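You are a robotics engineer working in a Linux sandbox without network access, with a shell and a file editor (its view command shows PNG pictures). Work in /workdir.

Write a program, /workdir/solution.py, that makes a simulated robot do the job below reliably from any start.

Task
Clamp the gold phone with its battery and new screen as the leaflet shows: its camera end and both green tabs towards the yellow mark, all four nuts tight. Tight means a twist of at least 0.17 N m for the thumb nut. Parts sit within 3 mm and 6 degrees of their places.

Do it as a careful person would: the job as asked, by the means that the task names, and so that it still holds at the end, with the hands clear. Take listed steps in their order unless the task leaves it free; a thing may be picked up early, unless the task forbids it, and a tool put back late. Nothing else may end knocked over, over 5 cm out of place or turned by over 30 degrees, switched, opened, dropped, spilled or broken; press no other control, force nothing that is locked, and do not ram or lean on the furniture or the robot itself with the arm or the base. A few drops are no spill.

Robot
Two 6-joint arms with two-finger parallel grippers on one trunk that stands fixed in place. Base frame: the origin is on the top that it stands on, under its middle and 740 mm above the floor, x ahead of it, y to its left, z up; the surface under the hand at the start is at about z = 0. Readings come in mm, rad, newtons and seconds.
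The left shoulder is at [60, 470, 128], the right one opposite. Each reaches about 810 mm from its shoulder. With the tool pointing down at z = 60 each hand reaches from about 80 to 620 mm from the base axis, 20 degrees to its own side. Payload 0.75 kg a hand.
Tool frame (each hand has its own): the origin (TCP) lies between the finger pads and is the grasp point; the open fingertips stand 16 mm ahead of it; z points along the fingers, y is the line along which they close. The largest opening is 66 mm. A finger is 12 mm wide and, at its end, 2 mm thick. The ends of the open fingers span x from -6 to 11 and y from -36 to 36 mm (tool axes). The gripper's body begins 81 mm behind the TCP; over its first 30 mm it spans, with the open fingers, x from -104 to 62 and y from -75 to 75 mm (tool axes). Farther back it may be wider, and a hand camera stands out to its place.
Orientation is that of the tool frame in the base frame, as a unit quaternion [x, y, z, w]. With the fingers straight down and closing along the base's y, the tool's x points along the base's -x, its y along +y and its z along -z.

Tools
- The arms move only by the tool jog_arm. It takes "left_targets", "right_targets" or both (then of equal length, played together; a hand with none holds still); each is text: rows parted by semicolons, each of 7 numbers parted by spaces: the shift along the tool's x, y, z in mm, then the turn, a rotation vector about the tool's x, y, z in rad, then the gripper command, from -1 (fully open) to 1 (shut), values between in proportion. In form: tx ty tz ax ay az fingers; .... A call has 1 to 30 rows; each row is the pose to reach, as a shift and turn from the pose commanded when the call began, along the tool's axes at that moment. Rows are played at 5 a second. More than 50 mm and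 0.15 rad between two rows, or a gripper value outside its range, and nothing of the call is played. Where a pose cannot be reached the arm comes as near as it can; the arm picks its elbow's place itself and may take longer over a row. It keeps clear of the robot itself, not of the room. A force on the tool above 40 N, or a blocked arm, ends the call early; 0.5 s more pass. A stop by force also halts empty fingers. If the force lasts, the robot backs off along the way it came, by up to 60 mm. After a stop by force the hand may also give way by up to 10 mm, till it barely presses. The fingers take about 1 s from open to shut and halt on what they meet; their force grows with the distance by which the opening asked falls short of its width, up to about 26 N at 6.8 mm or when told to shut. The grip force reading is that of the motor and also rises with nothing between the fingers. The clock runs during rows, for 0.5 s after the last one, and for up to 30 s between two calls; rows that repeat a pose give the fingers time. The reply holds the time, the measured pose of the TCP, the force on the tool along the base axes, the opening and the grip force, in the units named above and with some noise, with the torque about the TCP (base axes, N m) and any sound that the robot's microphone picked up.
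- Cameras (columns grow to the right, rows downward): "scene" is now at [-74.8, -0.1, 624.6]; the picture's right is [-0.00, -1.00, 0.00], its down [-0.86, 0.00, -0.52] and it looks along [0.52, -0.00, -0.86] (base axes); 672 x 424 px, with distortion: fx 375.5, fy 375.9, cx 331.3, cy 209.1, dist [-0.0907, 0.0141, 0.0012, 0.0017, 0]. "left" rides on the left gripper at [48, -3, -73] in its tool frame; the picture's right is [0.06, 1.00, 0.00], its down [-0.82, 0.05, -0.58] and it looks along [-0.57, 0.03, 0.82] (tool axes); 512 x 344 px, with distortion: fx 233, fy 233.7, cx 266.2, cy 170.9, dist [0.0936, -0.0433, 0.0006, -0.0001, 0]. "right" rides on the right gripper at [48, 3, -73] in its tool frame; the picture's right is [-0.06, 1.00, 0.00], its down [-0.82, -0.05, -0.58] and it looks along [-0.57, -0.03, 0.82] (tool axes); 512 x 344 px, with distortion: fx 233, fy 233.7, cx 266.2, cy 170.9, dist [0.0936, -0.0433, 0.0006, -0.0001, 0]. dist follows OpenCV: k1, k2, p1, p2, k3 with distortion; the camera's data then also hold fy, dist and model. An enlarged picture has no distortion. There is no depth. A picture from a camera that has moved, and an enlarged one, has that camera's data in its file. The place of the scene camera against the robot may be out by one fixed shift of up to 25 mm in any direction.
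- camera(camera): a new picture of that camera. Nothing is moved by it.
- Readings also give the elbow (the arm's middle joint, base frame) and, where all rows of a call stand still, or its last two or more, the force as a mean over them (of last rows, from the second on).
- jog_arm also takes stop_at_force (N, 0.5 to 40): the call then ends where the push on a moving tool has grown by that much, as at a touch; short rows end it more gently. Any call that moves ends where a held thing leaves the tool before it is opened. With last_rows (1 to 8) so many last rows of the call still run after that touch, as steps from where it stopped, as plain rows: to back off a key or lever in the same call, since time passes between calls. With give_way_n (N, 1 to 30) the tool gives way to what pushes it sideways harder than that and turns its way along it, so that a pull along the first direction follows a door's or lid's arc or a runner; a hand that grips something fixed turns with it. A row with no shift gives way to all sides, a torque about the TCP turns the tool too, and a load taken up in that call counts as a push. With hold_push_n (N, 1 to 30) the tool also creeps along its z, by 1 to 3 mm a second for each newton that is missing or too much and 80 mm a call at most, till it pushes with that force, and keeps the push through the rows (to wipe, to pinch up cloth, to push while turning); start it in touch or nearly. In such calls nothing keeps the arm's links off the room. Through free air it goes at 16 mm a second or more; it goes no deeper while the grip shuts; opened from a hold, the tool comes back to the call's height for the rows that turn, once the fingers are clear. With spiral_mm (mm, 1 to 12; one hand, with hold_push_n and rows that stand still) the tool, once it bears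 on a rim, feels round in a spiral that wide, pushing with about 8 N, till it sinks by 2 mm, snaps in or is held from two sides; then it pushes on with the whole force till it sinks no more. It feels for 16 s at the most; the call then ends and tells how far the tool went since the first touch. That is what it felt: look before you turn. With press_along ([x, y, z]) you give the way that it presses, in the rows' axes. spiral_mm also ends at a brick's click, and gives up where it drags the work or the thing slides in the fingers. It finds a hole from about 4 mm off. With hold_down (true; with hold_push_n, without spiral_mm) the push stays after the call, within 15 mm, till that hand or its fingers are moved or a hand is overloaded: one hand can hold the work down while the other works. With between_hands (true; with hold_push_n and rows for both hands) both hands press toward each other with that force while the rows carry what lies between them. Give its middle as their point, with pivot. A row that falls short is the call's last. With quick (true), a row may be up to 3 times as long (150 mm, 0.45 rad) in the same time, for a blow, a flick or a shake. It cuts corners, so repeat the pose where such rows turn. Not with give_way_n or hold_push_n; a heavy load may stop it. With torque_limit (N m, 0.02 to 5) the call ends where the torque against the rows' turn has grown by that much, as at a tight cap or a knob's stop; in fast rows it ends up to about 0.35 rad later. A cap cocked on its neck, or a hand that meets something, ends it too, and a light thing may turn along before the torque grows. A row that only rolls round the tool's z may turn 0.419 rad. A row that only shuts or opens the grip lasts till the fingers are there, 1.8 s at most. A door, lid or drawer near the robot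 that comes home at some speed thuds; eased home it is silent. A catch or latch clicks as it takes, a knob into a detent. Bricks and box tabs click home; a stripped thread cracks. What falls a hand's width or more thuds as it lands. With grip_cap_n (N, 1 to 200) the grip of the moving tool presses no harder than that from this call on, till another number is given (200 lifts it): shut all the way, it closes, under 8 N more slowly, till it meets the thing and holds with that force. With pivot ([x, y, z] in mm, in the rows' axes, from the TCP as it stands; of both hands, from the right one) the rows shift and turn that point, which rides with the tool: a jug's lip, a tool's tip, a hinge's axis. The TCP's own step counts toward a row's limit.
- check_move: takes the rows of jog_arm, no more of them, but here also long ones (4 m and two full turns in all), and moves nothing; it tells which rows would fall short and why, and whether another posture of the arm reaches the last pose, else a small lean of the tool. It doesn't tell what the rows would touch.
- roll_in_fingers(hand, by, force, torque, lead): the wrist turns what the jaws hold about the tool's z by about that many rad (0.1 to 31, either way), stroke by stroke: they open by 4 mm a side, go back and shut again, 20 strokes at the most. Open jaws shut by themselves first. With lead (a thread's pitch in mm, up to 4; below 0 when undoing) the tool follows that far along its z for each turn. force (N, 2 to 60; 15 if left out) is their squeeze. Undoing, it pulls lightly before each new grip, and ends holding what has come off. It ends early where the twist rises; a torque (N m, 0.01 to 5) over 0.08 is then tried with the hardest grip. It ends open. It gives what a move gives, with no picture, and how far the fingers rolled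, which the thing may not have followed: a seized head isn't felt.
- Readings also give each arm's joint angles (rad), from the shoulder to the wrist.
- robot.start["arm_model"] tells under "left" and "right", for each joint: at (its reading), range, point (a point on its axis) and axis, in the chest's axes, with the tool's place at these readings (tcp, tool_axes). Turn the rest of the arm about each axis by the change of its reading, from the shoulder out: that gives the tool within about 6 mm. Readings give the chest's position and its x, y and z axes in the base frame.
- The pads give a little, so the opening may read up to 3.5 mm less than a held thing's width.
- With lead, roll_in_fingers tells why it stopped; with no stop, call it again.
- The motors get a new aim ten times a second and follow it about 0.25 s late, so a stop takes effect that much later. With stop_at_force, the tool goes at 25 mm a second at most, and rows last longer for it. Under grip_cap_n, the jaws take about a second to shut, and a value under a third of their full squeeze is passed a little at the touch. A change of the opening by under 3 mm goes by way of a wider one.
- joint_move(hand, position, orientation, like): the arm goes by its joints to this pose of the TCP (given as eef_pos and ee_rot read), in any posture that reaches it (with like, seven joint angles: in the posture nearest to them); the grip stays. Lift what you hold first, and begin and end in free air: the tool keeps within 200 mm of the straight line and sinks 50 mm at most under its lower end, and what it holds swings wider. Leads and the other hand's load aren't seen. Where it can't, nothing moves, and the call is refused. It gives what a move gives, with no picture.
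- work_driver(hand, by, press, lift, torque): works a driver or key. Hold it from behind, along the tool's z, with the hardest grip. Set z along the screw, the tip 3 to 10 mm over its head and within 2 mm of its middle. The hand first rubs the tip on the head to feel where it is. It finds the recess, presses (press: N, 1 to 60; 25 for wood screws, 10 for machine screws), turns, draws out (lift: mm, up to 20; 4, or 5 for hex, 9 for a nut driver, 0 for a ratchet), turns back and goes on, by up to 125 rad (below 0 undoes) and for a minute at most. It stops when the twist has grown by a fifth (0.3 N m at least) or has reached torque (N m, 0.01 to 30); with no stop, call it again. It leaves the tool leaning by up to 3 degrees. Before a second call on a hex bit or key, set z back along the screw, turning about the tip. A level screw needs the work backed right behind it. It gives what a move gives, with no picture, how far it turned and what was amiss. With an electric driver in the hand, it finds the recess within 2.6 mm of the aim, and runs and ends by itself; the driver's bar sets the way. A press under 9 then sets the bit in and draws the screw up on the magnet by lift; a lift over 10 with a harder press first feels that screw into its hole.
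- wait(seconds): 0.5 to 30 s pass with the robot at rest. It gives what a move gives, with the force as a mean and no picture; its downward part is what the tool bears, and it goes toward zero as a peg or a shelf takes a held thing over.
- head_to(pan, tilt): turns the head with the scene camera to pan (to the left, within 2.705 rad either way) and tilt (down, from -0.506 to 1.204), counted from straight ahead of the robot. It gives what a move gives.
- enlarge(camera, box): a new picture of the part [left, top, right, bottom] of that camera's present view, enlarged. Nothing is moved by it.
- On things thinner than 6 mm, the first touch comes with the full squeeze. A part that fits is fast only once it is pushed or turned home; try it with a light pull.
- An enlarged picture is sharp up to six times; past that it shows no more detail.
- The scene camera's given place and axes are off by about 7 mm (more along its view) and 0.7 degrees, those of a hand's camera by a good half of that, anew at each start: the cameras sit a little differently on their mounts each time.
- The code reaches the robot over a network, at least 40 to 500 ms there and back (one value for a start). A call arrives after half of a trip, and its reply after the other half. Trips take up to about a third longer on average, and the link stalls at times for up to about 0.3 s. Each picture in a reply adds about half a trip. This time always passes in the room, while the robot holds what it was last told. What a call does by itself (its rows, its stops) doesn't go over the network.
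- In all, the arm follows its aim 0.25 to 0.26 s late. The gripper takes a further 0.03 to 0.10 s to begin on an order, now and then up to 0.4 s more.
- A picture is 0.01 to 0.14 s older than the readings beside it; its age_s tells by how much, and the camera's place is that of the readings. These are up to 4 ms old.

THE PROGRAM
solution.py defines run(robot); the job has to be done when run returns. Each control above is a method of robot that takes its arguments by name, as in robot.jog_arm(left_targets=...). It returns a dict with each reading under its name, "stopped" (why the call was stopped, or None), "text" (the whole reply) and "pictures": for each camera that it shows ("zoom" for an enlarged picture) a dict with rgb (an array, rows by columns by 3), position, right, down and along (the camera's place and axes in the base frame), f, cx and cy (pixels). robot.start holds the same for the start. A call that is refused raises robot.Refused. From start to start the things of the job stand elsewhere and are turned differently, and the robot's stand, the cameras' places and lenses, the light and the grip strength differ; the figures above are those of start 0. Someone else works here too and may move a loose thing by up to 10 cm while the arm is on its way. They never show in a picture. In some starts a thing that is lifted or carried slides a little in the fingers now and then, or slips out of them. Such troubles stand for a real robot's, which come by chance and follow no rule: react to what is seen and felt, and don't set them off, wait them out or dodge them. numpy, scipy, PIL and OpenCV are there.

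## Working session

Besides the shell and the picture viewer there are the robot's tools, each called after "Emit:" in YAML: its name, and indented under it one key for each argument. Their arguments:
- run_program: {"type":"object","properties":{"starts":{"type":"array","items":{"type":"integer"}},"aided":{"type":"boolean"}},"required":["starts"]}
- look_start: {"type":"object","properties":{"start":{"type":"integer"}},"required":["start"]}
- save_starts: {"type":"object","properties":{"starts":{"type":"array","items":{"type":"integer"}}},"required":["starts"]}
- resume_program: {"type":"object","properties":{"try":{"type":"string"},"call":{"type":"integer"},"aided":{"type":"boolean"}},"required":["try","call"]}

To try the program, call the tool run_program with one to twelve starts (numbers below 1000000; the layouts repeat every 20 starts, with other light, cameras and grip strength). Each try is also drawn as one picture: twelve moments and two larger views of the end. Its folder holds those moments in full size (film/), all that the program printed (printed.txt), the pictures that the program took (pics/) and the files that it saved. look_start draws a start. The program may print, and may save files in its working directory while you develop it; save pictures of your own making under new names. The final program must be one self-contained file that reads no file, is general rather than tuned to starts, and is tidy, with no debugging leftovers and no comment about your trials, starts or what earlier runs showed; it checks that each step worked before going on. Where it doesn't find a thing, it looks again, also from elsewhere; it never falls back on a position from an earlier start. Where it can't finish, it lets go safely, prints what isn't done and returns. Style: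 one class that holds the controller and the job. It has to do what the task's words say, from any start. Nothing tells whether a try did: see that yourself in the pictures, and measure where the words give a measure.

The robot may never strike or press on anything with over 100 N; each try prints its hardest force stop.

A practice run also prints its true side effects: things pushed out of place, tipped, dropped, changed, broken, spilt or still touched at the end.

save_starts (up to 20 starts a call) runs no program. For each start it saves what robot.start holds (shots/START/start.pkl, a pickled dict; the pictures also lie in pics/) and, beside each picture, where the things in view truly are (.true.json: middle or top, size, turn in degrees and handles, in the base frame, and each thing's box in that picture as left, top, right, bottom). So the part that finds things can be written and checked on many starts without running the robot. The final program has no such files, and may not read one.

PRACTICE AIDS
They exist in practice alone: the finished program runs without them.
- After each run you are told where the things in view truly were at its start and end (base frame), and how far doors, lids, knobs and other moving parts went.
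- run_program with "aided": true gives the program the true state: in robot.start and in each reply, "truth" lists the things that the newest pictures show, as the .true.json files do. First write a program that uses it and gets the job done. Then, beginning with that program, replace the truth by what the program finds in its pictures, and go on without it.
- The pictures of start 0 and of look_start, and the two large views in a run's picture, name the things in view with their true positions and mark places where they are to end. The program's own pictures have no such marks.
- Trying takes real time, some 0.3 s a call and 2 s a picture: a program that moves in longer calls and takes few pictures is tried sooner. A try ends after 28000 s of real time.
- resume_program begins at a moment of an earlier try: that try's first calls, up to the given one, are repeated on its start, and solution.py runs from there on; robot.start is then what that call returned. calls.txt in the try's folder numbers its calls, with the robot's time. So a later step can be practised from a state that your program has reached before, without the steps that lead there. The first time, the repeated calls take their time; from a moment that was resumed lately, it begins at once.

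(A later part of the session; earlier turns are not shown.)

```bash
cd /workdir && ls src tmp | head -100 && cat build.sh && wc -l src/[a-h]_*.py && grep -n "sunken" src/*.py
```

```text
src:
a_core.py
b_shapes.py
c_parts.py
d_pictures.py
e_control.py
exp1.py
exp10.py
exp11.py
exp12.py
exp2.py
exp3.py
exp4.py
exp5.py
exp6.py
exp7.py
exp8.py
exp9.py
f_survey.py
g_plan.py
h_job.py
keys.py
wrap.py

tmp:
a.png
all.txt
b.png
c1.py
c2.py
c3.py
c4.py
c5.py
c6.py
cal.py
cal2.py
cal3.py
cal4.py
cal5.py
cal6.py
cases.py
check.py
chk.py
clampfit.py
cmd.py
d_pictures.bak
drift.pkl
e.py
ends.py
f_survey_027.py
f_survey_old.py
fake.py
final.py
final_v1.py
g.py
geo.pkl
geo.py
h.py
h1.py
held.pkl
held.py
held2.py
ins.py
insp.py
j1.py
j2.py
j3.py
j4.py
j5.py
j6.py
k.py
left.png
m.py
m0.png
m12.png
m18.png
m2.py
m6.png
mock.py
mock2.py
nut129.pkl
nuts.py
o1.txt
o2.txt
obs.pkl
offs.py
p1.py
p2.py
p3.py
p4.py
p5.py
parts.py
plate.py
plate2.py
pnp.pkl
pnp.py
pp.py
r1.py
r2.py
r3.py
#!/bin/bash
cd /workdir; cat src/[a-h]_*.py > tmp/final.py
if [ $# = 0 ]; then cp tmp/final.py solution.py; else cat tmp/final.py src/wrap.py "$@" > solution.py; fi
python3 -c "compile(open('solution.py').read(),'solution.py','exec')"
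  168 src/a_core.py
  174 src/b_shapes.py
  160 src/c_parts.py
  281 src/d_pictures.py
  358 src/e_control.py
  163 src/f_survey.py
  161 src/g_plan.py
  409 src/h_job.py
 1874 total
src/f_survey.py:12:    def sunken(self, shape, T):
src/f_survey.py:31:            fit.merit = (fit.merit - doubt) * min(fit.count / 25, 1) * (not self.sunken(shape, fit.pose))
src/f_survey.py:47:            if wedged and free.merit > fit.merit + 0.1 and not self.sunken(shape, free.pose):
src/h_job.py:19:        fit.score *= not self.sunken(part.shape, fit.pose)
```

```bash
cd /workdir && cat src/h_job.py
```

```text
    # ------------------------------------------------------------ handling a part

    def loose(self, kind):
        return [part for part in self.parts if part.kind == kind and not part.step]

    def next_up(self, kind):
        """The loose parts to choose from: one that lies on the clamp has to go first."""
        return [part for part in self.loose(kind) if self.on_clamp(part)][:1] or self.loose(kind)

    def forget(self, *parts):
        self.parts = [other for other in self.parts if all(other is not part for part in parts)]

    def sight(self, camera, part, doubt, slack, **options):
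        """Fit a part, which may lie so many mm from where it is thought to, to a new picture."""
        room = body(part.shape, part.pose)
        view = self.look(camera, block(*zip(room.low - doubt, room.high + doubt)), part)
        fit = refit(view, part.shape, part.pose, doubt, slack, **options)
        fit.score *= not self.sunken(part.shape, fit.pose)
        return fit

    def on_clamp(self, part):
        return (abs(apply(inverse(self.clamp) @ part.pose, part.shape.middle) - UP * 70) < (75, 100, 50)).all()

    def sight_clamp(self, hand):
        """Locate the clamp from where the hand is, which takes up what is left of the arm's errors."""
        view, slack = self.look(hand, but=self), (1.5, 1.5, 0.7, 0.004, 0.004, 0.012)
        fit = fit_shape([view], CLAMP, self.stand, (5, 3, 2, 1.5), slack)
        if fit.score < 0.6:
            fit = max(fit, refit(view, CLAMP, self.stand, 5, slack), key=lambda fit: fit.score)
        if fit.score < 0.35:
            raise Setback("the clamp can't be made out")
        self.move_clamp(fit.pose)

    def move_clamp(self, T):
        for part in self.parts:
            if part.step:
                part.pose = T @ inverse(self.clamp) @ part.pose
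        self.clamp = T

    def holds(self, hand, width):
        return -4.5 < self.reading[f"{hand}_finger_gap"] - width < 2.5

    def empty(self, hand):
        """Whether the fingers, given time to shut, hold nothing."""
        self.opening[hand] = 0
        self.send(hand, [self.command[hand]] * 15)
        return self.reading[f"{hand}_finger_gap"] < 2.5

    def check_hold(self, hand):
        """See how the part sits in the fingers now."""
        hold, tool = self.hold, self.tool(hand)
        if not self.holds(hand, hold.width):
            raise Setback(f"the {hold.part.kind} has slipped")
        hold.part.pose = tool @ hold.pose
        fit = self.sight(hand, hold.part, 8, (2, 0.7, 2, 0.02, 0.15, 0.02), axes=tool[:3, :3])
        if fit.score < 0.35:
            raise Setback(f"the {hold.part.kind} can't be made out in the fingers")
        hold.part.pose, hold.pose = fit.pose, inverse(tool) @ fit.pose

    def rise(self, hand):
        self.trim = np.zeros(3)
        self.glide(hand, self.near(hand, raised(self.tool(hand), HOVER)), step=12)

    def inspect(self, move):
        """Look at a loose part from above; False if what is seen calls for a new plan."""
        hand, part, grip = move.hand, move.part, move.grip.pose
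        part.pose, self.opening[hand] = part.pose @ move.take.spin, move.take.opening
        planned = part.pose @ grip
        self.travel(hand, self.near(hand, backed(planned, HOVER)))
        fit = self.sight(hand, part, 16, part.shape.slack, either_way=True)
        if fit.score < 0.65 and not part.shape.riser:
            self.forget(part)
            other, view = self.identify(hand, part.shape, apply(part.pose, part.shape.middle))
            if other.merit > max(fit.score + 0.05, 0.58) and not self.taken(view, part.shape, other):
                self.note_part(part.kind, other.pose)
                return False
            self.parts.append(part)
        if fit.score < (0.45 if part.kind in self.sought_anew else 0.65):
            self.forget(part)
            self.sought_anew.add(part.kind)
            self.ruled_out += [part] if fit.score < 0.45 else []
            raise Setback(f"the {part.kind} is not where it was")
        part.pose, target = fit.pose, fit.pose @ grip
        cost = self.crowding(hand, raised(target, move.leeway + 1), move.take.opening, self.obstacles(part))
        return cost + self.strain(hand, target, 25) < move.take.cost + 2 and steps_between(planned, target, 4) < 2.5

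    def pick(self, move):
        hand, part, grip = move.hand, move.part, move.grip
        target = part.pose @ grip.pose
        self.glide(hand, self.near(hand, backed(target, 25)), backed(target, 5), step=12, rest=False)
        self.settle(hand, target, 1.3, 0.8)
        if np.linalg.norm(self.miss(hand, target)) > move.leeway + 5:
            raise Setback(f"the hand does not get to the {part.kind}")
        self.set_fingers(hand, 0, grip_cap_n=part.shape.force)
        for _ in range(2):
            if self.reading[f"{hand}_finger_gap"] < grip.width / 2 and part.pose[2, 3] > 4:
                part.pose, target = raised(part.pose, -4), raised(target, -4)
                self.set_fingers(hand, move.take.opening)
                self.glide(hand, target, step=3)
                self.set_fingers(hand, 0)
        if not self.holds(hand, grip.width):
            self.set_fingers(hand, move.take.opening)
            self.forget(part)
            raise Setback(f"the fingers do not meet the {part.kind} as they should")
        tool = self.tool(hand)
        self.hold = Record(hand=hand, part=part, width=grip.width, source=part.pose, taken=tool,
                           pose=inverse(tool) @ part.pose)
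        self.hold.pose[1, 3] -= apply(self.hold.pose @ grip.pose, PAD)[1]
        self.glide(hand, raised(target, 25), step=10, rest=False)
        with suppress(Setback):
            self.check_hold(hand)

    def release(self, hand, opening):
        part = self.hold.part
        part.pose, self.hold = self.tool(hand) @ self.hold.pose, None
        self.set_fingers(hand, opening)
        self.rise(hand)

    def set_down(self, hand, goal, tool, opening):
        """Put the held part at its goal; if it has turned too far in the fingers, as low from this tool pose."""
        self.travel(hand, self.near(hand, raised(tool, 25)))
        if not self.holds(hand, self.hold.width) and self.empty(hand):
            raise Setback(f"the {self.hold.part.kind} has slipped")
        with suppress(Setback):
            self.check_hold(hand)
        points, target = self.hold.part.shape.points, goal @ inverse(self.hold.pose)
        if self.strain(hand, target, 5) == np.inf:
            target = raised(tool, apply(goal, points)[:, 2].min() - apply(tool @ self.hold.pose, points)[:, 2].min())
        with suppress(Setback):
            self.glide(hand, self.near(hand, raised(target, 25)), raised(target, 5), step=10, rest=False)
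            self.glide(hand, raised(target, -0.7), step=3)
        self.release(hand, opening)

    def nudge(self, part):
        """Push a part that no grip can reach to where one may; False if that can't be done either."""
        for looked in (False, True):
            move = self.best_nudge(part)
            if move.cost == np.inf:
                return False
            hand, self.opening[move.hand] = move.hand, 0
            self.travel(hand, self.near(hand, raised(move.start, 25 if looked else HOVER)))
            if not looked:
                fit = self.sight(hand, part, 12, part.shape.slack)
                if fit.score < 0.55:
                    return False
                part.pose = fit.pose
        self.pushed.append((apply(part.pose, part.shape.middle), move.way))
        self.settle(hand, raised(move.start, 10), 1.3, 1.0, 4)
        with suppress(Setback):
            self.glide(hand, move.start, move.end, step=2.5)
        self.rise(hand)
        return True

    def standing_off(self, hand, seat):
        """How far the held part's middle lies from where the seat has it, and how high its highest point."""
        self.check_hold(hand)
        part = self.hold.part
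        points = np.vstack([part.shape.middle, part.shape.points])
        offsets = apply(part.pose, points) - apply(seat, points)
        return offsets[0], offsets[:, 2].max()

    def feed(self, hand, step, seat, floor, target):
        """Lower the held part, which is over its seat, as far as the fingers can follow; False if it catches."""
        drop = max(shortfall(target, floor), step.lead_in)
        first, enters = max(step.entry - 5, drop - 1), drop < step.entry - 2
        self.glide(hand, raised(target, first), step=3)
        if enters and self.miss(hand, target)[2] > first + 2:
            self.sway_down(hand, raised(target, first - 2), 1.3, 2.2, 1.0)
        middle, top = self.standing_off(hand, seat)
        astray = 2.8 if self.hold.part.shape.small else 6
        if top > first + 2.8 or np.hypot(*middle[:2]) > astray or abs(middle[:2]).max() > 1.1 and not enters:
            return False
        for push in (1, 2, 3) if first > drop else ():
            target = raised(target, (seat @ inverse(self.hold.pose) - target)[2, 3])
            drop = max(shortfall(target, floor), step.lead_in)
            self.sway_down(hand, raised(target, drop - push), 0.7 if self.hold.part.shape.small else 1.3)
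            middle, top = self.standing_off(hand, seat)
            if middle[2] < drop + 2 + push and top < max(step.entry - 6, drop + 2.5):
                return np.hypot(*middle[:2]) < astray
            downhill, across = (self.hold.part.pose @ inverse(seat))[:3, 2], target[:3, 1]
            target = pose(np.clip(15 * downhill - 0.6 * across * (middle @ across), -1, 1) * (1, 1, 0)) @ target
        return first <= drop

    def insert(self, hand, step, spin):
        """Feed the held part into its seat; each time that it catches, draw back and aim a little aside."""
        limit = np.inf
        for aside in SEEK:
            seat, floor = self.clamp @ step.seat @ spin, self.clamp[2, 3] + step.floor
            target = seat @ inverse(self.hold.pose)
            strain = self.strain(hand, raised(target, step.lead_in), step.entry - step.lead_in)
            if strain > limit:
                raise Setback(f"the {step.kind} has turned too far in the fingers")
            limit = min(limit, strain + 1.5)
            if shortfall(target, floor) < step.entry - 2:
                target = pose(aside) @ target
            above = max(step.entry, shortfall(target, floor)) + 2.5
            self.settle(hand, raised(target, above), 0.5, 1.0, 4)
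            if self.feed(hand, step, seat, floor, target):
                return
            tilt = angle_between(self.hold.part.pose[:3, 2], seat[:3, 2])
            self.glide(hand, raised(target, above + 1.5 + tilt * self.hold.part.shape.radius), step=6)
            with suppress(Setback):
                self.sight_clamp(hand)
        raise Setback(f"the {step.kind} does not go in")

    def seat(self, move, step):
        """Carry the held part to the clamp, put it in and check how it sits."""
        hand, part, spin = move.hand, move.part, move.leave.spin

        def tool(spin):
            return self.clamp @ step.seat @ spin @ inverse(self.hold.pose)

        self.travel(hand, self.near(hand, raised(tool(spin), step.entry + 14)))
        self.check_hold(hand)
        if self.angles(hand, raised(tool(spin), step.entry + 3)) is None or self.angles(hand, tool(spin)) is None:
            raise Setback(f"the {step.kind} has turned too far in the fingers")
        self.sight_clamp(hand)
        self.insert(hand, step, spin)
        self.release(hand, move.leave.opening)
        part.pose = raised(self.clamp @ step.seat @ spin, step.lead_in)
        fit = self.sight(hand, part, 6, SEATED_SLACK, either_way=not part.shape.round)
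        if fit.score < 0.45:
            raise Setback(f"the {step.kind} can't be made out in its seat")
        part.pose = fit.pose
        if not self.seated(step):
            raise Setback(f"the {step.kind} does not sit as it should")

    def seated(self, step):
        """The part that belongs to the step, if any; one that was last seen at the step's seat counts."""
        for part in self.parts:
            if part.step is step:
                return part
        shape = KINDS[step.kind]
        for part, spin in product(self.loose(step.kind), shape.spins):
            seat = raised(self.clamp @ step.seat @ spin, step.lead_in)
            middle = apply(part.pose, shape.middle) - apply(seat, shape.middle)
            heights = (apply(part.pose, shape.points) - apply(seat, shape.points))[:, 2]
            turn = np.linalg.norm(deviation(seat, part.pose)[3:])
            limits = (3.5, 5, 0.2) if shape.round else (2.5, 3, 0.07)
            if np.less((np.hypot(*middle[:2]), heights.max(), turn), limits).all():
                part.pose, part.step, part.stage = seat, step, STARTED if step.lead_in else IN_PLACE
                return part
        return None

    # ------------------------------------------------------------ turning a nut

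    def nut_grip(self, hand, nut):
        """The tool's pose on a nut, with the wrist wound back; it leans only if the stud is far away."""
        T = pose(nut.pose[:3, 3] + UP * (TIP + 3.5), pointing_down())
        pull = (self.near(hand, T, 596) - T)[:3, 3]
        T[:3, :3] = swing(UP, UP * HAND_LENGTH + pull) @ T[:3, :3]
        q = solve_joints(hand, inverse(self.origin) @ T)
        return T @ pose(turn=rot_z(-STROKE / 2 - SIDE[hand] * q[5]))

    def reach_nut(self, nut):
        """Bring the nearer hand over a nut."""
        hand = min(HANDS, key=lambda hand: np.linalg.norm(apply(self.origin, SHOULDER[hand]) - nut.pose[:3, 3]))
        self.opening[hand] = NUT_OPENING
        self.travel(hand, self.near(hand, raised(self.nut_grip(hand, nut), 25)))
        return hand

    def sight_nut(self, hand, nut):
        """How far above its seat the nut still is."""
        fit = self.sight(hand, nut, 6, (2, 2, 4, 0.02, 0.02, 0.02))
        offset = (fit.pose - self.clamp @ nut.step.seat)[:3, 3]
        if fit.score < 0.4 or np.hypot(*offset[:2]) > 7:
            nut.step = None
            raise Setback("the thumb nut can't be made out on its stud")
        nut.pose = pose(fit.pose[:3, 3])
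        return offset[2]

    def grip_nut(self, hand, nut, press=False):
        """Shut the fingers on a nut and, if asked, bear down on it. That is left to the shoulder alone, led past
        its play, so that a wavering elbow can't lift a loose nut off its stud."""
        target = self.nut_grip(hand, nut)
        miss = self.miss(hand, target)
        if np.hypot(*miss[:2]) > 1.8 or abs(miss[2]) > 2.2:
            self.settle(hand, target, 1.2, 1.5, 8)
        q, bearing, self.opening[hand] = self.joints(hand), self.command[hand].copy(), 0
        if press:
            sag, play = sag_and_play(q)
            bearing[1] = (q - sag + play)[1] + NUT_PRESS
        self.send(hand, [self.command[hand], bearing], grip_cap_n=200)
        if not self.holds(hand, NUT_WIDTH):
            self.free_nut(hand, press)
            raise Setback("the fingers do not meet the thumb nut as they should")

    def free_nut(self, hand, strained):
        """Open the fingers, let a strained arm rest and wind the wrist back."""
        self.opening[hand] = NUT_OPENING
        if strained:
            self.roll(hand, 0)
            self.stay(hand)
        self.roll(hand, -SIDE[hand] * self.command[hand][5] - STROKE / 2)

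    def run_down(self, nut):
        """Turn a nut down its stud, stroke by stroke, until it meets its ring."""
        hand = self.reach_nut(nut)
        height = self.sight_nut(hand, nut)
        for _ in range(14):
            loose = height > nut.step.lead_in - 1.5
            self.grip_nut(hand, nut, press=loose)
            stopped = self.roll(hand, STROKE, torque_limit=0.15)
            self.free_nut(hand, stopped or loose)
            height = self.sight_nut(hand, nut)
            if stopped and height < 2.5:
                nut.stage = IN_PLACE
                break
        else:
            nut.step, nut.pose = None, self.sight(hand, nut, 6, SEATED_SLACK, either_way=True).pose
        self.rise(hand)

    def tighten(self, nut):
        """Turn a nut on, a little at a time, until the twist is well over what is asked and the wrist's friction."""
        hand, twists = self.reach_nut(nut), [0]
        if self.sight_nut(hand, nut) < 3:
            self.grip_nut(hand, nut)
            while len(twists) <= 16 and twists[-1] < AMPLE_TWIST and self.holds(hand, NUT_WIDTH):
                self.roll(hand, 0.06)
                twists.append(-forward(hand, self.joints(hand))[:3, 2] @ self.reading[f"{hand}_torque"])
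            self.set_fingers(hand, NUT_OPENING)
        nut.stage = TIGHT if max(twists) > ENOUGH_TWIST else STARTED
        self.rise(hand)

    # ------------------------------------------------------------ the job

    def get_ready(self):
        self.park_both()
        if not any(self.find_clamp(pan, tilt) and self.find_furniture() for pan, tilt in HEAD_AIMS):
            raise Setback("the clamp is not found")
        for hand in HANDS:
            if not (self.calibrate(hand) or self.calibrate(hand)):
                raise Setback(f"the {hand} hand's camera does not make out the clamp")
        self.survey()

    def let_go(self):
        """Put back what is held, if it still is."""
        hold = self.hold
        if hold:
            hold.part.mishaps += 1
            if self.empty(hold.hand):
                self.hold = None
                self.forget(hold.part)
            else:
                self.set_down(hold.hand, hold.source, hold.taken, hold.width + 10)

    def advance(self, step):
        """Make one move towards a step's end."""
        part = self.seated(step)
        if part is None:
            move = self.plan(step)
            if move is None:
                stuck = self.next_up(step.kind)
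                any(self.nudge(part) for part in stuck)
                self.forget(*stuck)
                raise Setback(f"no {step.kind} lies where it can be gripped")
            if self.inspect(move) and not self.seated(step):
                self.pick(move)
                if move.goal is None:
                    self.seat(move, step)
                else:
                    goal = move.goal @ move.leave.spin
                    self.set_down(move.hand, goal, goal @ inverse(self.hold.pose), move.leave.opening)
                    move.part.pose = move.rest
        elif part.stage == STARTED:
            self.run_down(part)
        elif part.stage == IN_PLACE and step.lead_in:
            self.tighten(part)

    def reached(self, step, stage):
        return any(part.step is step and part.stage >= stage for part in self.parts)

    def carry_out(self, step, stage, tries=24):
        upset = False
        for _ in range(tries):
            try:
                self.aim = None
                if upset:
                    self.let_go()
                    self.survey()
                    upset = False
                self.advance(step)
            except (Setback, self.robot.Refused) as setback:
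                print(f"Trying again: {setback}.")
                self.failed_poses += [self.aim] if self.aim else []
                upset = True
            if self.reached(step, stage):
                return
        raise Setback(f"the {step.kind} could not be put on")

    def run(self):
        work = [(step, IN_PLACE) for step in STEPS] + [(step, TIGHT) for step in STEPS if step.lead_in]
        try:
            self.get_ready()
            for step, stage in work:
                self.carry_out(step, stage)
        except Exception as trouble:
            print(f"Giving up: {type(trouble).__name__}: {trouble}.")
        for finish in (self.let_go, self.park_both):
            with suppress(Setback, self.robot.Refused):
                finish()
        left = [("tighten a " if stage == TIGHT else "put on a ") + step.kind
                for step, stage in work if not self.reached(step, stage)]
        print(f"Not done: {', '.join(left)}." if left else "The phone is clamped and all four nuts are tight.")


def run(robot):
    ClampJob(robot).run()
```

```bash
cd /workdir && cat src/f_survey.py && cat src/g_plan.py && diff -r tmp/src_v1 src 2>/dev/null | grep -v "^Only" | wc -l
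```

```text
    # ------------------------------------------------------------ finding the parts

    def rested(self, shape, T, eye, riser, piled):
        """The pose slid along the line of sight until the part lies on a riser this high or on whatever is under it."""
        things = [body(CLAMP, self.clamp)] + [body(part.shape, part.pose) for part in self.parts if piled or part.step]
        for _ in range(3):
            ray, points = apply(T, shape.middle) - eye, apply(raised(T, 30), shape.points)
            fall = min(height_above(points, self.board) - riser, height_above(points, things))
            T = pose(ray / ray[2] * (30 - fall)) @ T
        return T

    def sunken(self, shape, T):
        """Whether a pose puts a large part's middle below the top of what is in the clamp, where it can't be."""
        stack = [body(CLAMP, self.clamp)] + [body(part.shape, part.pose) for part in self.parts if part.step]
        middle = apply(raised(T, 2), shape.middle)
        return not shape.small and hidden(middle[None], middle + UP * 100, stack, 0)[0]

    def identify(self, camera, shape, place, along=None):
        """The best fit to a close look of a part that stands or leans, in any of its ways, at about this place
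        and, if known, along this heading. Also that look."""
        reach, small = shape.radius + 16, shape.small
        view = self.look(camera, place + block((-reach, reach), (-reach, reach), (-15, 15)))
        scale, eye = magnification(view, place), view.camera[:3, 3]
        headings = [a for a in np.arange(0, 360, 10 if small else 4) * DEG
                    if along is None or abs(np.sin(a - along)) < 0.3]
        stances = [(stance, 0.02 if small else 0.1, 0.03 * (k > 0)) for k, stance in enumerate(shape.stances)]
        stances += ([(rot_x(a * DEG), 0.3, 0.1) for a in (25, 55, -25, 150)] if small else
                    [(rot(lean), 0.15, 0.25 * np.linalg.norm(lean)) for lean in LEANS])

        def rated(fit, doubt):
            fit.merit = (fit.merit - doubt) * min(fit.count / 25, 1) * (not self.sunken(shape, fit.pose))
            return fit

        fits, among = [], not small and np.hypot(*(place - self.clamp[:3, 3])[:2]) < 130
        for stance, tilt, doubt in stances:
            middle = apply(self.rested(shape, pose(place, stance) @ pose(-shape.middle), eye, shape.riser, False),
                           shape.middle)
            wedged = not small and middle[2] > 36
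            trials = [pose(middle + depth * unit(middle - eye), rot_z(heading) @ stance) @ pose(-shape.middle)
                      for heading in ([0] if shape.round and abs(stance[2, 2]) > 0.99 else headings)
                      for depth in ((0, 12, 24) if wedged else (0,))]
            free = locate(view, shape, trials, 16 * scale, max(2, scale),
                          (20, 20, 2 if small else 12 if wedged else 6, tilt, tilt, 0.2))
            rests = [self.rested(shape, free.pose, eye, riser, not small) for riser in {shape.riser, 0}]
            fit = max((fit_shape([view], shape, T, (3, 2), (9, 9, 0.5, tilt, tilt, 0.2)) for T in rests),
                      key=lambda fit: fit.merit + 0.005 * fit.pose[2, 3])
            if wedged and free.merit > fit.merit + 0.1 and not self.sunken(shape, free.pose):
                fit = free
            fits.append(rated(fit, doubt))
            if fit.merit > (0.85 if among else 0.7):
                return fit, view
        fits.sort(key=lambda fit: -fit.merit)
        for fit in fits[:3] if among else ():
            way = unit(apply(fit.pose, shape.middle) - eye)
            trials = [displaced(fit.pose, np.r_[depth * way, lean]) for depth in (-9, 0, 9)
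                      for lean in block((-0.2, 0, 0.2), (-0.3, 0, 0.3), (-0.1, 0, 0.1))]
            better = locate(view, shape, trials, 8 * scale, max(2, scale), (20, 20, 8, 0.15, 0.15, 0.15), 6)
            fits.append(rated(better, 0.12))
        return max(fits, key=lambda fit: fit.merit), view

    def chart(self, camera):
        """A new picture with a grid of places on the table in it and its pixels' colours."""
        view = self.look(camera)
        board = block(range(-130, 130, 8), range(-390, 390, 8), [9.5])
        board = board[inside(view, project(view, board)) & ~hidden(board, view.camera[:3, 3], view.blockers, 0.7)]
        grey = np.median(sample(view.rgb, project(view, board[None]))[0], axis=0)
        places = level_grid(np.arange(-500, 500, CELL), np.arange(-720, 720, CELL), 15)
        pixels, features = project(view, places), colour_features(view.rgb, grey)
        if self.table is None:
            blue = np.linalg.norm((sample(features, pixels) - TABLE_BLUE) * (1, 1, 0.3), axis=-1) < 0.13
            blue = cv2.morphologyEx(np.uint8(blue & inside(view, pixels)), cv2.MORPH_OPEN, np.ones((9, 9)))
            self.table = cv2.fillConvexPoly(np.zeros_like(blue), cv2.convexHull(cv2.findNonZero(blue)), 1) > 0
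            self.walls = walls_round(places[self.table])
        return Record(camera=camera, view=view, grey=grey, places=places, pixels=pixels, features=features)

    def note_part(self, kind, T):
        self.parts.append(Record(kind=kind, shape=KINDS[kind], pose=T, step=None, stage=None, mishaps=0))

    def search(self, chart, kind, thorough):
        """Look closely at the patches of a part's colour that nothing known explains, till enough are found.
        A thorough search takes in the yellow mark and, as any for a large part does, what is in the clamp."""
        shape, doubtful = KINDS[kind], []
        alike, untried = likeness(chart.features, shape.colour), self.table & inside(chart.view, chart.pixels)
        while self.missing(kind) and len(doubtful) < 7:
            known = [body(part.shape, part.pose) for part in self.parts
                     if not ((thorough or not shape.small) and part.step and part.kind != kind)]
            known += [] if thorough else [body(YELLOW_MARK, self.clamp)]
            free = 1 - cv2.dilate(silhouettes(chart.view, self.furniture + known), np.ones((3, 3)))
            cell, heading = best_patch(sample(alike * free, chart.pixels) * untried, shape.patch, CELL)
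            place = chart.places[cell]
            fit, close = self.identify(chart.camera, shape, place, heading if max(shape.patch) > 30 else None)
            despite_glare = shape.round and fit.merit > 0.75
            coloured = despite_glare or 0.12 < colour_share(close, chart.grey, shape, fit.pose) < 1.3
            fit.merit *= coloured and not self.taken(chart.view, shape, fit)
            if fit.merit > 0.58:
                self.note_part(kind, fit.pose)
            else:
                untried &= np.linalg.norm(chart.places - place, axis=-1) > min(shape.patch) + 6
                doubtful.append(fit)
        for fit in sorted(doubtful, key=lambda fit: -fit.merit):
            if self.missing(kind) and fit.merit > 0.45 and not self.taken(chart.view, shape, fit):
                self.note_part(kind, fit.pose)

    def search_seat(self, chart):
        """A part that slipped out of the fingers over its seat may have dropped into it."""
        step = next(step for step in STEPS if not self.seated(step))
        part = Record(kind=step.kind, shape=KINDS[step.kind], pose=raised(self.clamp @ step.seat, step.lead_in))
        if self.missing(step.kind):
            fit = self.sight(chart.camera, part, 4, SEATED_SLACK)
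            coloured = colour_share(chart.view, chart.grey, part.shape, fit.pose) > 0.12
            if coloured and fit.merit > (0.85 if part.shape.riser else 0.6):
                self.note_part(step.kind, fit.pose)

    def missing(self, kind):
        return sum(step.kind == kind for step in STEPS) - sum(part.kind == kind for part in self.parts)

    def taken(self, view, shape, fit):
        """Whether a known part accounts for what was seen in that direction, or a poor fit there was ruled out."""
        eye = view.camera[:3, 3]
        way = unit(apply(fit.pose, shape.middle) - eye)
        return any(np.linalg.norm(np.cross(apply(part.pose, part.shape.middle) - eye, way))
                   < (12 if part.shape is shape else 0 if part.step else 6)
                   for part in self.parts + (self.ruled_out if fit.merit < 0.75 else []))

    def find_missing(self, chart, thorough):
        if len(self.parts) < len(STEPS):
            self.search_seat(chart)
        for kind in sorted(KINDS, key=lambda kind: -max(KINDS[kind].patch)):
            self.search(chart, kind, thorough)
        return len(self.parts) == len(STEPS)

    def still_there(self, chart, part):
        if self.on_clamp(part):
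            fit = self.sight("scene", part, 6, SEATED_SLACK)
            if fit.score < 0.4:
                return False
            part.pose = fit.pose
        in_view = inside(chart.view, project(chart.view, part.pose[:3, 3]))
        return not in_view or colour_share(chart.view, chart.grey, part.shape, part.pose) > 0.1

    def survey(self):
        """With the hands aside, check that all is where it was and find what is not: first with the head's
        camera, then over the clamp with a hand's, then with the head turned to either side."""
        self.park_both()
        close = self.look("scene", apply(self.stand, block((-95, 95), (-120, 120), (0, 85))), self)
        fit = refit(close, CLAMP, self.stand, 15, (8, 8, 0.05, 0.0005, 0.0005, 0.06))
        self.stand = flattened(fit.pose) if fit.score > 0.5 else self.stand
        self.move_clamp(self.stand)
        chart = self.chart("scene")
        self.forget(*(part for part in self.parts if not part.step and not self.still_there(chart, part)))
        if self.find_missing(chart, False):
            return
        for hand in HANDS:
            self.opening[hand] = MAX_GAP
            for T in self.viewpoints(hand, 2, 190):
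                self.travel(hand, T, 40)
                if self.find_missing(self.chart(hand), True):
                    return
        self.park_both()
        self.ruled_out = []
        for pan, tilt in HEAD_AIMS[::-1]:
            if self.find_clamp(pan, tilt) and len(self.parts) < len(STEPS):
                self.find_missing(self.chart("scene"), True)

    # ------------------------------------------------------------ planning

    def strain(self, hand, T, rise):
        """How awkward it is for the arm to come down to this tool pose from so far above it: by its joints,
        its nearness to its own shoulder, its lean, and how often things went wrong in that pose."""
        if T[2, 2] > -0.55 or abs(T[2, 1]) > 0.65:
            return np.inf
        low, q = self.angles(hand, T), self.angles(hand, backed(T, rise))
        if low is None or q is None or q[2] < 0.42:
            return np.inf
        palm = apply(forward(hand, low), [(0, 0, -50), (0, 75, -95), (0, -75, -95)])
        cramped = (192, 124, 124) - np.linalg.norm((palm - SHOULDER[hand])[:, :2], axis=1)
        excess = np.maximum([1 - q[2], 0.7 - q[4], q[4] - 1.9, abs(q[5]) - 2.4, *cramped], 0)
        failures = sum(side == hand and np.hypot(*(T - other)[:2, 3]) < 12 and (T * other)[:3, :3].sum() > 2.97
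                       for side, other in self.failed_poses)
        return excess ** 2 @ (9, 6, 10, 4, 0.025, 0.04, 0.04) + 0.02 * abs(q[5]) + 7 * (1 + T[2, 2]) + 5 * failures

    def crowding(self, hand, T, opening, obstacles):
        """How near the hand comes to things on its way down to this tool pose."""
        cost = 0.0
        for height, needed, wanted in ((0, 0.3, 0.3), (4, 1.5, 4.5), (14, 2, 6), (30, 2, 6)):
            for piece, more in zip(self.hand_bodies(hand, backed(T, height), opening), (0, 8)):
                room = min(piece.low[2], clearance(piece, obstacles, wanted + 2 * more))
                if room < needed + more:
                    return np.inf
                cost += 0.15 * max(wanted + 2 * more - room, 0) / (1 + more / 2)
        return cost

    def reaching(self, shape, T, obstacles, rise, slits, floor=-np.inf):
        """A function that gives, for a hand and a grip, the best way to a part at this pose: its cost,
        the part's spin and the fingers' opening (slits: how much wider than the part, the best first)."""
        @lru_cache(None)
        def best(hand, index):
            grip, result = shape.grips[index], Record(cost=np.inf)
            tools = [T @ spin @ grip.pose for spin in shape.spins]
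            strains = [self.strain(hand, tool, rise) for tool in tools]
            for k, (rank, slit) in product(np.argsort(strains), enumerate(slits)):
                cost, spin, opening = strains[k] + 0.6 * rank, shape.spins[k], min(grip.width + slit, MAX_GAP)
                if cost < result.cost - 0.05:
                    cost += self.crowding(hand, raised(tools[k], shortfall(tools[k], floor)), opening, obstacles)
                    if cost < result.cost:
                        result = Record(cost=cost, spin=spin, opening=opening)
            return result
        return best

    def cheapest(self, shape, start, end):
        """The best hand and grip to take a part in one of these ways and set it down in one of those."""
        result = Record(cost=np.inf)
        for hand, (index, grip) in product(HANDS, enumerate(shape.grips)):
            if grip.cost < result.cost and grip.cost + start(hand, index).cost < result.cost:
                cost = grip.cost + start(hand, index).cost + end(hand, index).cost
                if cost < result.cost:
                    result = Record(cost=cost, hand=hand, grip=grip, take=start(hand, index), leave=end(hand, index))
        return result

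    def free_places(self, part):
        """Bare patches of table or board, with room for this part, that both hands reach."""
        shape, places, obstacles = part.shape, [], self.obstacles(part)
        things = [other for other in obstacles if other is not self.board[0]]
        for place in apply(self.origin, block(range(130, 340, 15), range(-120, 121, 20), [0])):
            disc = place * (1, 1, 0) + prism(circle(shape.radius + 10, count=8), 60, 60)
            heights = [60 - height_above(point[None], self.board) for point in disc[::2]]
            patch = body(make_shape([post(shape.radius, 0, 30, place[:2])]))
            room = clearance(patch, things, 45)
            if np.ptp(heights) < 1 and room > 18:
                reach = max(np.linalg.norm((apply(self.origin, SHOULDER[hand]) - place)[:2]) for hand in HANDS)
                places.append((max(reach, 520) - 3 * room, place * (1, 1, 0) + UP * max(heights[0], 0)))
        chosen = []
        for _, place in sorted(places, key=lambda option: option[0]):
            if all(np.linalg.norm(place - other) > 50 for other in chosen):
                chosen.append(place)
        return chosen[:3]

    def best_move(self, step, leeway):
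        """The best move that brings a loose part to the step's seat or, failing that, nearer to it.
        leeway: by how much the fingertips may land too early on what lies beside the part."""
        shape, moves, loose = KINDS[step.kind], [], self.next_up(step.kind)
        starts = [self.reaching(shape, raised(part.pose, leeway), self.obstacles(part), 25, (12, 7)) for part in loose]
        seat = self.reaching(shape, raised(self.clamp @ step.seat, step.lead_in), self.obstacles(*loose[:1]),
                             step.entry + 5, (6,), self.clamp[2, 3] + step.floor + leeway)

        def stand_up(hand, index):
            way = shape.grips[index].pose[:3, 2]
            droppable = any(lean[2] @ way < -0.55 for lean, _ in shape.drops)
            return Record(cost=0 if way[2] < -0.55 else 15 if droppable else np.inf)

        def consider(move, part, penalty, goal=None, rest=None):
            move.cost += penalty + part.mishaps
            move.part, move.goal, move.rest, move.leeway = part, goal, rest, leeway
            moves.append(move)

        def best():
            return min(moves, key=lambda move: move.cost, default=Record(cost=np.inf))

        def stage(part, start, penalty, goal, rest):
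            obstacles = self.obstacles(part)
            move = self.cheapest(shape, start, self.reaching(shape, goal, obstacles, 25, (10,)))
            if move.cost + penalty < best().cost:
                onward = seat if rest[2, 2] > 0.5 else stand_up
                move.cost += self.cheapest(shape, self.reaching(shape, rest, obstacles, 25, (12,)), onward).cost
            consider(move, part, penalty, goal, rest)

        for part, start in zip(loose, starts):
            consider(self.cheapest(shape, start, seat), part, 0)
            for u, v in QUARTERS if shape.riser and best().cost > 3 and not self.on_clamp(part) else ():
                nudged = part.pose @ pose((7 * u, 20 * v, 0))
                stage(part, start, 2, nudged, nudged)
        for (lean, stance), (part, start) in product(shape.landings, zip(loose, starts)):
            upright, rise, tipped = stance[2, 2] > 0.5, stance[2, 2] - part.pose[2, 2], (lean != stance).any()
            penalty = 3 + 2 * tipped + (0 if upright else 12 if rise > 0.5 else 20)
            if best().cost < penalty + 0.5 or rise < (0.5 if tipped and upright else -0.3):
                continue
            for place in self.free_places(part):
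                for heading in turns(1 if shape.round and upright and not tipped else 12):
                    stage(part, start, penalty, *(standing(shape, place, heading @ turn) for turn in (lean, stance)))
                if best().cost < penalty + 3:
                    break
        return best()

    def plan(self, step):
        moves = (self.best_move(step, leeway) for leeway in (0, 2.5, 6))
        return next((move for move in moves if move.cost < np.inf), None)

    def pushes(self, part, obstacles):
        """Ways for a part to slide downhill or into the open: the direction, how far it can go and where the
        fingertips start, behind the part or, to drag a small one, on its top. A way that was in vain costs more."""
        small = part.shape.small
        points, middle = apply(part.pose, part.shape.points), apply(part.pose, part.shape.middle)
        for turn in turns(24 if small else 4):
            way = flattened(part.pose)[:3, :3] @ turn[:, 0]
            rooms = [clearance(body(part.shape, pose(way * run + UP * 1.5) @ part.pose), obstacles, 0)
                     for run in range(30)]
            run = np.argmax(np.r_[rooms, -np.inf] < rooms[0] - 1)
            ahead, slope = (points - middle) @ way, part.pose[:3, 2] @ way * part.pose[2, 2]
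            repeats = sum(np.linalg.norm(spot - middle) < 8 and other @ way > 0.8 for spot, other in self.pushed)
            if slope > (0.2 if small else 0.04) or run == 30 and slope > -0.1:
                rear, top = ahead.min(), points[ahead < ahead.min() + 3, 2].max()
                starts = [(rear - margin, 0, top - depth, -margin - depth) for margin in (10, 6) for depth in (8, 4)]
                starts += [(along, aside, points[:, 2].max() - 2.5, 10 + abs(along) + abs(aside))
                           for along, aside in ((0, 0), (0, 6), (0, -6), (6, 0)) if small]
                for along, aside, height, cost in starts:
                    place = middle * (1, 1, 0) + way * along + np.cross(UP, way) * aside + UP * height
                    yield Record(place=place, way=way, run=run + 5, behind=along < 0,
                                 cost=0.2 * cost - 40 * slope + 6 * repeats)

    def best_nudge(self, part):
        """The best hand and poses to push a part with the shut fingers."""
        obstacles, result = self.obstacles(part), Record(cost=np.inf)
        leans = (0, 8, -8, 15, -15, 30, -30, 45, -45)
        for push, hand, heading, lean in product(self.pushes(part, obstacles), HANDS, turns(8), leans):
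            start = pose(push.place, heading @ pointing_down(0, lean * DEG)) @ pose(-PAD)
            cost = push.cost + self.strain(hand, start, 25)
            if cost < result.cost:
                gap = clearance(body(fingers(0), start), [body(part.shape, part.pose)], 15)
                end = pose(push.way * (max(gap, 0) + push.run)) @ start
                path = (pose((end - start)[:3, 3] * share) @ start for share in (0, 0.33, 0.67, 1))
                cost += self.strain(hand, end, 25) + sum(self.crowding(hand, T, 0, obstacles) for T in path)
                if cost < result.cost and (gap > 1 or not push.behind):
                    result = Record(cost=cost, hand=hand, start=start, end=end, way=push.way)
        return result
154
```

```bash
cd /workdir && cat src/c_parts.py && cat src/a_core.py | head -60
```

```text
# ---------------------------------------------------------------- the parts
# A part's frame has its origin under its middle, with z up as it sits in the clamp.

HALF_TURN, FLIP = rot_z(np.pi), rot_y(np.pi)
EITHER_WAY = [np.eye(3), HALF_TURN, FLIP, FLIP @ HALF_TURN]
PAD = np.array([3.0, 0.0, TIP])
ANY_LEAN = (0, 15, 30, 45, 60, 75, 90, 135)
TIPS = [np.eye(3)] + [turn(a * DEG) for turn in (rot_x, rot_y) for a in (15, -15)]
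BAY = -12.0


def grips(width, middle, extent, tips, leans=ANY_LEAN[:7], turn=np.eye(3), cost=0.0, pad=PAD):
    """Ways to take a part across its y axis (after the turn). The pads meet a face with this middle and
    extent; tips: how far above the face's lower edge the fingertips end, the best first."""
    result = []
    for lean, side, (rank, tip) in product(sorted({*leans, *(-lean for lean in leans)}), (0, np.pi), enumerate(tips)):
        tool = rot_y(lean * DEG) @ pointing_down(side)
        place = middle + tool[:, 2] * (abs(tool[:, 2]) @ extent - tip)
        result.append(Record(pose=pose(turn=turn) @ pose(place, tool) @ pose(-np.array(pad)), width=width,
                             cost=cost + 0.5 * rank))
    return result


def make_kind(lumps, edges, tubes=(), spots=(), spins=(np.eye(3),), stances=(np.eye(3),), twin=HALF_TURN,
              patch=None, riser=0.0, drops=(), **more):
    """spins: the turns that leave it the same; twin: one that nearly does; stances: the ways it can stand;
    colour: that of a patch of this half size, as colour_features gives it; force: how hard to grip it;
    riser: the height of the block that it is likely to lie on; drops: pairs of a steep lean and the stance that
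    it falls into from there."""
    shape = make_shape(lumps, edges, tubes, spots, stances=stances, riser=riser, drops=drops, **more)
    shape.twin, *shape.spins = (pose(shape.middle, turn) @ pose(-shape.middle) for turn in (twin, *spins))
    shape.radius = np.linalg.norm(shape.points - shape.middle, axis=1).max()
    shape.patch = np.array(patch or np.ptp(shape.points, axis=0)[:2] / 2)
    shape.small, shape.round = shape.radius < 30, len(spins) > 4
    shape.slack = (8, 8, 1.5 if shape.small else 5, 0.08, 0.08, 0.1)
    shape.landings = [(tip @ stance, stance) for stance, tip in product(stances, TIPS)] + list(drops)
    return shape


def corner_stop():
    def outline(leg):
        return np.array([(0.1, 0.1), (24.9, 0.1), (24.9, leg), (leg, leg), (leg, 24.9), (0.1, 24.9)]) - 12.5

    holes = ((6.8, -6.8), (-6.8, 6.8))
    edges = rim(outline(9.15), 28, 1, 1.5) + rim(outline(11), 0, -1, 1.5) + uprights(outline(11), 0, 24.2, 1.5)
    edges += line((12.5, -1.5, 24.2), (-1.5, -1.5, 24.2), (0, 1, 0), (0, 0.85, 0.5), 1.5)
    edges += line((-1.5, 12.5, 24.2), (-1.5, -1.5, 24.2), (1, 0, 0), (0.85, 0, 0.5), 1.5)
    edges += [row for hole in holes for row in rim(circle(2.7, hole, 10), 0, -1, polarity=-1, flat=True)]
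    leg = np.vstack([block((-12.5, 12.5), (-12.5, -1.5), (0, 24.2)), block((-12.5, 12.5), (-12.5, -3.5), [28])])
    lying, ridge_up = (rot_x(90 * DEG), rot_y(-90 * DEG)), rot_x(90 * DEG) @ rot_z(-135 * DEG)
    across = partial(grips, 25, (-7, 0, 14), (5.5, 0, 14), (7, 11, 14), ANY_LEAN)
    by_ridge = grips(28, (0, -14, 10), (4, 0, 4), (-3,), (0, 20, 40, 48), ridge_up.T, 1)
    return make_kind([leg, leg[:, [1, 0, 2]]], edges, spots=[((*hole, 0), (-7, -7, 0), -1, DARK) for hole in holes],
                     stances=[np.eye(3), *lying, FLIP, ridge_up], grips=across() + across(rot_z(90 * DEG)) + by_ridge,
                     drops=[(stance @ rot_z(a * DEG), stance) for stance, a in zip(lying, (-42, 42))],
                     colour=(0, 0, 0.35), force=20, twin=rot(unit(np.array([1, 1, 0])) * np.pi))


def slab(half, height, corner, tips, details=(), lumps=(), **more):
    outline = rectangle(half[0] - 0.1, half[1] - 0.25, corner)
    edges = rim(outline, height - 0.5, 1, 3) + rim(outline, 0.5, -1, 3) + list(details)
    extent, more["grips"] = (0, 0, height / 2), more.get("grips", [])
    for share, cost in ((0, 0), (0.3, 2.5), (0.15, 4), (0.65, 5), (0.48, 7)):
        for along in sorted({share * half[1], -share * half[1]}):
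            more["grips"] += grips(2 * half[0], (along, 0, height / 2), extent, tips, ANY_LEAN[:3],
                                   rot_z(90 * DEG), cost, (0.5, 0, TIP))
    return make_kind(lumps or [prism(outline, 0, height)], edges, **more)


def pattern(outline, z, polarity=0):
    return rim(outline, z, 1, 3, polarity, True)


def phone():
    marks = pattern(rectangle(23.5, 37.45, 0, (0, BAY)), 8) + pattern(rectangle(25.9, 15.4, 0, (0, 43.4)), 8, -1)
    lumps = [block((-28.9, 28.9), ys, (0, top)) for ys, top in (((-61.7, 61.7), 3), ((-61.7, BAY - 37.5), 8),
                                                                ((BAY + 37.5, 61.7), 8))]
    lumps += [block((23.5 * side, 28.9 * side), (-61.7, 61.7), (0, 8)) for side in (1, -1)]
    return slab((29, 62), 8, 3, (1.5, 4), marks, lumps, colour=(0.17, -0.35, -0.2), force=20, riser=RISER,
                spots=[((x, y, 8), (x, -55, 8), 1, GREEN) for x in (-23.5, 23.5) for y in (31, 44)])


def cross_bar():
    holes = [row for y in (52, -52) for z, up in ((10, 1), (0, -1))
             for row in rim(circle(3.6, (0, y), 12), z, up, flat=True)]
    along = [grip for x in (-40, -18, 0, 18, 40)
             for grip in grips(20, (x, 0, 5), (0, 0, 5), (2, 4), ANY_LEAN[:4], rot_z(90 * DEG), (x / 28) ** 2)]
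    return slab((10, 63), 10, 0, (), holes, spins=EITHER_WAY, stances=[np.eye(3), rot_y(90 * DEG)], grips=along,
                colour=(-0.46, 0.52, -0.65), force=20)


def pressure_plate():
    knob = rim(circle(8.85), 26.8, 1) + pattern(circle(8.85), 8, -1)
    lumps = [prism(rectangle(28.9, 61.75, 5.5), 0, 8), post(9, 8, 27.5)]
    by_knob = [grip for turn in turns(12)[:6] for grip in grips(18, (0, 0, 18), (0, 0, 10), (3,), (0, 15), turn)]
    return slab((29, 62), 8, 5.5, (), knob, lumps, tubes=[(0, 0, 8.85, 8, 27.5)], spins=[np.eye(3), HALF_TURN],
                grips=by_knob, colour=(0, 0, -1.2), patch=(10, 10), force=200)


def ring():
    edges = rim(circle(9, count=36), 9.4, 1) + rim(circle(9, count=36), 0.6, -1)
    edges += rim(circle(3.45, count=16), 9.3, 1, flat=True) + rim(circle(3.45, count=16), 0.7, -1, flat=True)
    return make_kind([post(9, 0, 10)], edges, [(0, 0, 9, 0, 10)], spins=turns(24) + [turn @ FLIP for turn in turns(24)],
                     stances=[np.eye(3), rot_x(90 * DEG)], colour=(0.47, -0.75, -0.3), force=20,
                     grips=grips(18, (0, 0, 5), (0, 0, 5), (1.5, 3.5)))


def thumb_nut():
    edges = rim(circle(12, count=36), 13.7, 1) + rim(circle(12, count=36), 4.7, -1) + rim(circle(6.7), 0.7, -1)
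    edges += rim(circle(3.2, count=16), 13.7, 1, flat=True) + rim(circle(4.1, count=16), 0.7, -1, flat=True)
    return make_kind([post(12, 4.7, 14), post(6.7, 0, 4.7)], edges, [(0, 0, 12, 4.7, 13.7)], spins=turns(24),
                     stances=[np.eye(3), rot_x(90 * DEG), FLIP], colour=(0.22, -0.85, -0.5), force=20, twin=FLIP,
                     grips=grips(24, (0, 0, 9), (0, 0, 5), (0, 3), ANY_LEAN, pad=(0.5, 0, TIP)))


KINDS = {
    "corner stop": corner_stop(),
    "silicone mat": slab((29, 62), 5, 5.8, (-1, 1.2), spins=EITHER_WAY, colour=(0.92, -0.2, -0.47), force=10,
                         riser=RISER),
    "gold phone": phone(),
    "battery": slab((22, 36), 5, 2, (0, 1.2), colour=(-0.28, 0.55, -0.55), force=12, riser=RISER,
                    spots=[((0, 31.5, 5), (0, -33, 5), 1, GREEN)]),
    "new screen": slab((29, 62), 3, 5.8, (-2.5, -0.7, 0.7), pattern(rectangle(24.6, 47, 0, (0, -1.1)), 3, -1),
                       colour=(0, 0, -1.15), patch=(25, 47), force=12, riser=RISER,
                       spots=[((-17.5, 53.5, 3), (17.5, -54, 3), 1, GREEN)]),
    "foam pad": slab((29, 62), 8, 5.8, (1.5, 3.5), spins=EITHER_WAY, colour=(-0.6, -0.42, -0.29), force=6,
                     riser=RISER),
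    "pressure plate": pressure_plate(),
    "cross bar": cross_bar(),
    "buffer ring": ring(),
    "thumb nut": thumb_nut(),
}


def make_steps():
    """The leaflet's steps: a part, its seat on the clamp, how far above that it must fit in, how low the
    fingertips can follow it and how far above its seat it comes to rest on a thread."""
    steps = [("corner stop", pose((27.8 * u, 60.7 * v, PLATE_TOP), turn), PIN_TOP)
             for (u, v), turn in zip(QUARTERS, turns(4))]
    steps += [("silicone mat", pose((0, 0, 20)), 48), ("gold phone", pose((0, 0, 25)), 48),
              ("battery", pose((0, BAY, 28)), 33), ("new screen", pose((0, 0, 33)), 48),
              ("foam pad", pose((0, 0, 36)), 48), ("pressure plate", pose((0, 0, 44)), 48)]
    steps += [("cross bar", pose((0, y, COLLAR_TOP), rot_z(90 * DEG)), STUD_TOP) for y in (-30, 30)]
    steps += [("buffer ring", pose((*stud, COLLAR_TOP + 10)), STUD_TOP) for stud in STUDS]
    steps += [("thumb nut", pose((*STUDS[k], COLLAR_TOP + 20)), STUD_TOP) for k in (0, 2, 1, 3)]
    floors = {"silicone mat": 26, "gold phone": 26, "battery": 33.6, "new screen": 33.6, "foam pad": 36.6}
    return [Record(kind=kind, seat=seat, entry=top - seat[2, 3], floor=floors.get(kind, seat[2, 3] + 0.5),
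                   lead_in=6 * (kind == "thumb nut")) for kind, seat, top in steps]


STEPS = make_steps()
STARTED, IN_PLACE, TIGHT = range(3)


def standing(shape, place, turn):
    """The pose of a part, turned this way, that touches the ground with its middle over the place."""
    T = pose(turn=turn) @ pose(-shape.middle)
    return pose(place - UP * apply(T, shape.points)[:, 2].min()) @ T

"""Assemble the screen clamp round the gold phone, step by step as its leaflet shows.

Lengths are in mm and angles in rad. Poses are 4x4 matrices in the work frame: its origin is on
the table under the middle of the clamp, y points to the yellow mark and z up. Things are located
by fitting their edges to pictures; the same fits on the clamp calibrate the arms.
"""
from contextlib import suppress
from functools import lru_cache, partial
from itertools import product
from types import SimpleNamespace as Record

import cv2
import numpy as np
from scipy.optimize import least_squares
from scipy.spatial import ConvexHull
from scipy.spatial.transform import Rotation

# ---------------------------------------------------------------- poses

DEG = np.pi / 180
UP = np.array([0.0, 0.0, 1.0])


def rot_x(a):
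    c, s = np.cos(a), np.sin(a)
    return np.array([[1, 0, 0], [0, c, -s], [0, s, c]])


def rot_y(a):
    c, s = np.cos(a), np.sin(a)
    return np.array([[c, 0, s], [0, 1, 0], [-s, 0, c]])


def rot_z(a):
    c, s = np.cos(a), np.sin(a)
    return np.array([[c, -s, 0], [s, c, 0], [0, 0, 1]])


def rot(vector):
    return Rotation.from_rotvec(vector).as_matrix()


def rotvec(matrix):
    return Rotation.from_matrix(matrix).as_rotvec()


def pose(place=(0, 0, 0), turn=np.eye(3)):
    result = np.eye(4)
    result[:3, :3], result[:3, 3] = turn, place
    return result


def inverse(T):
    return pose(-T[:3, :3].T @ T[:3, 3], T[:3, :3].T)


def apply(T, points):
    return np.asarray(points, float) @ T[:3, :3].T + T[:3, 3]
```

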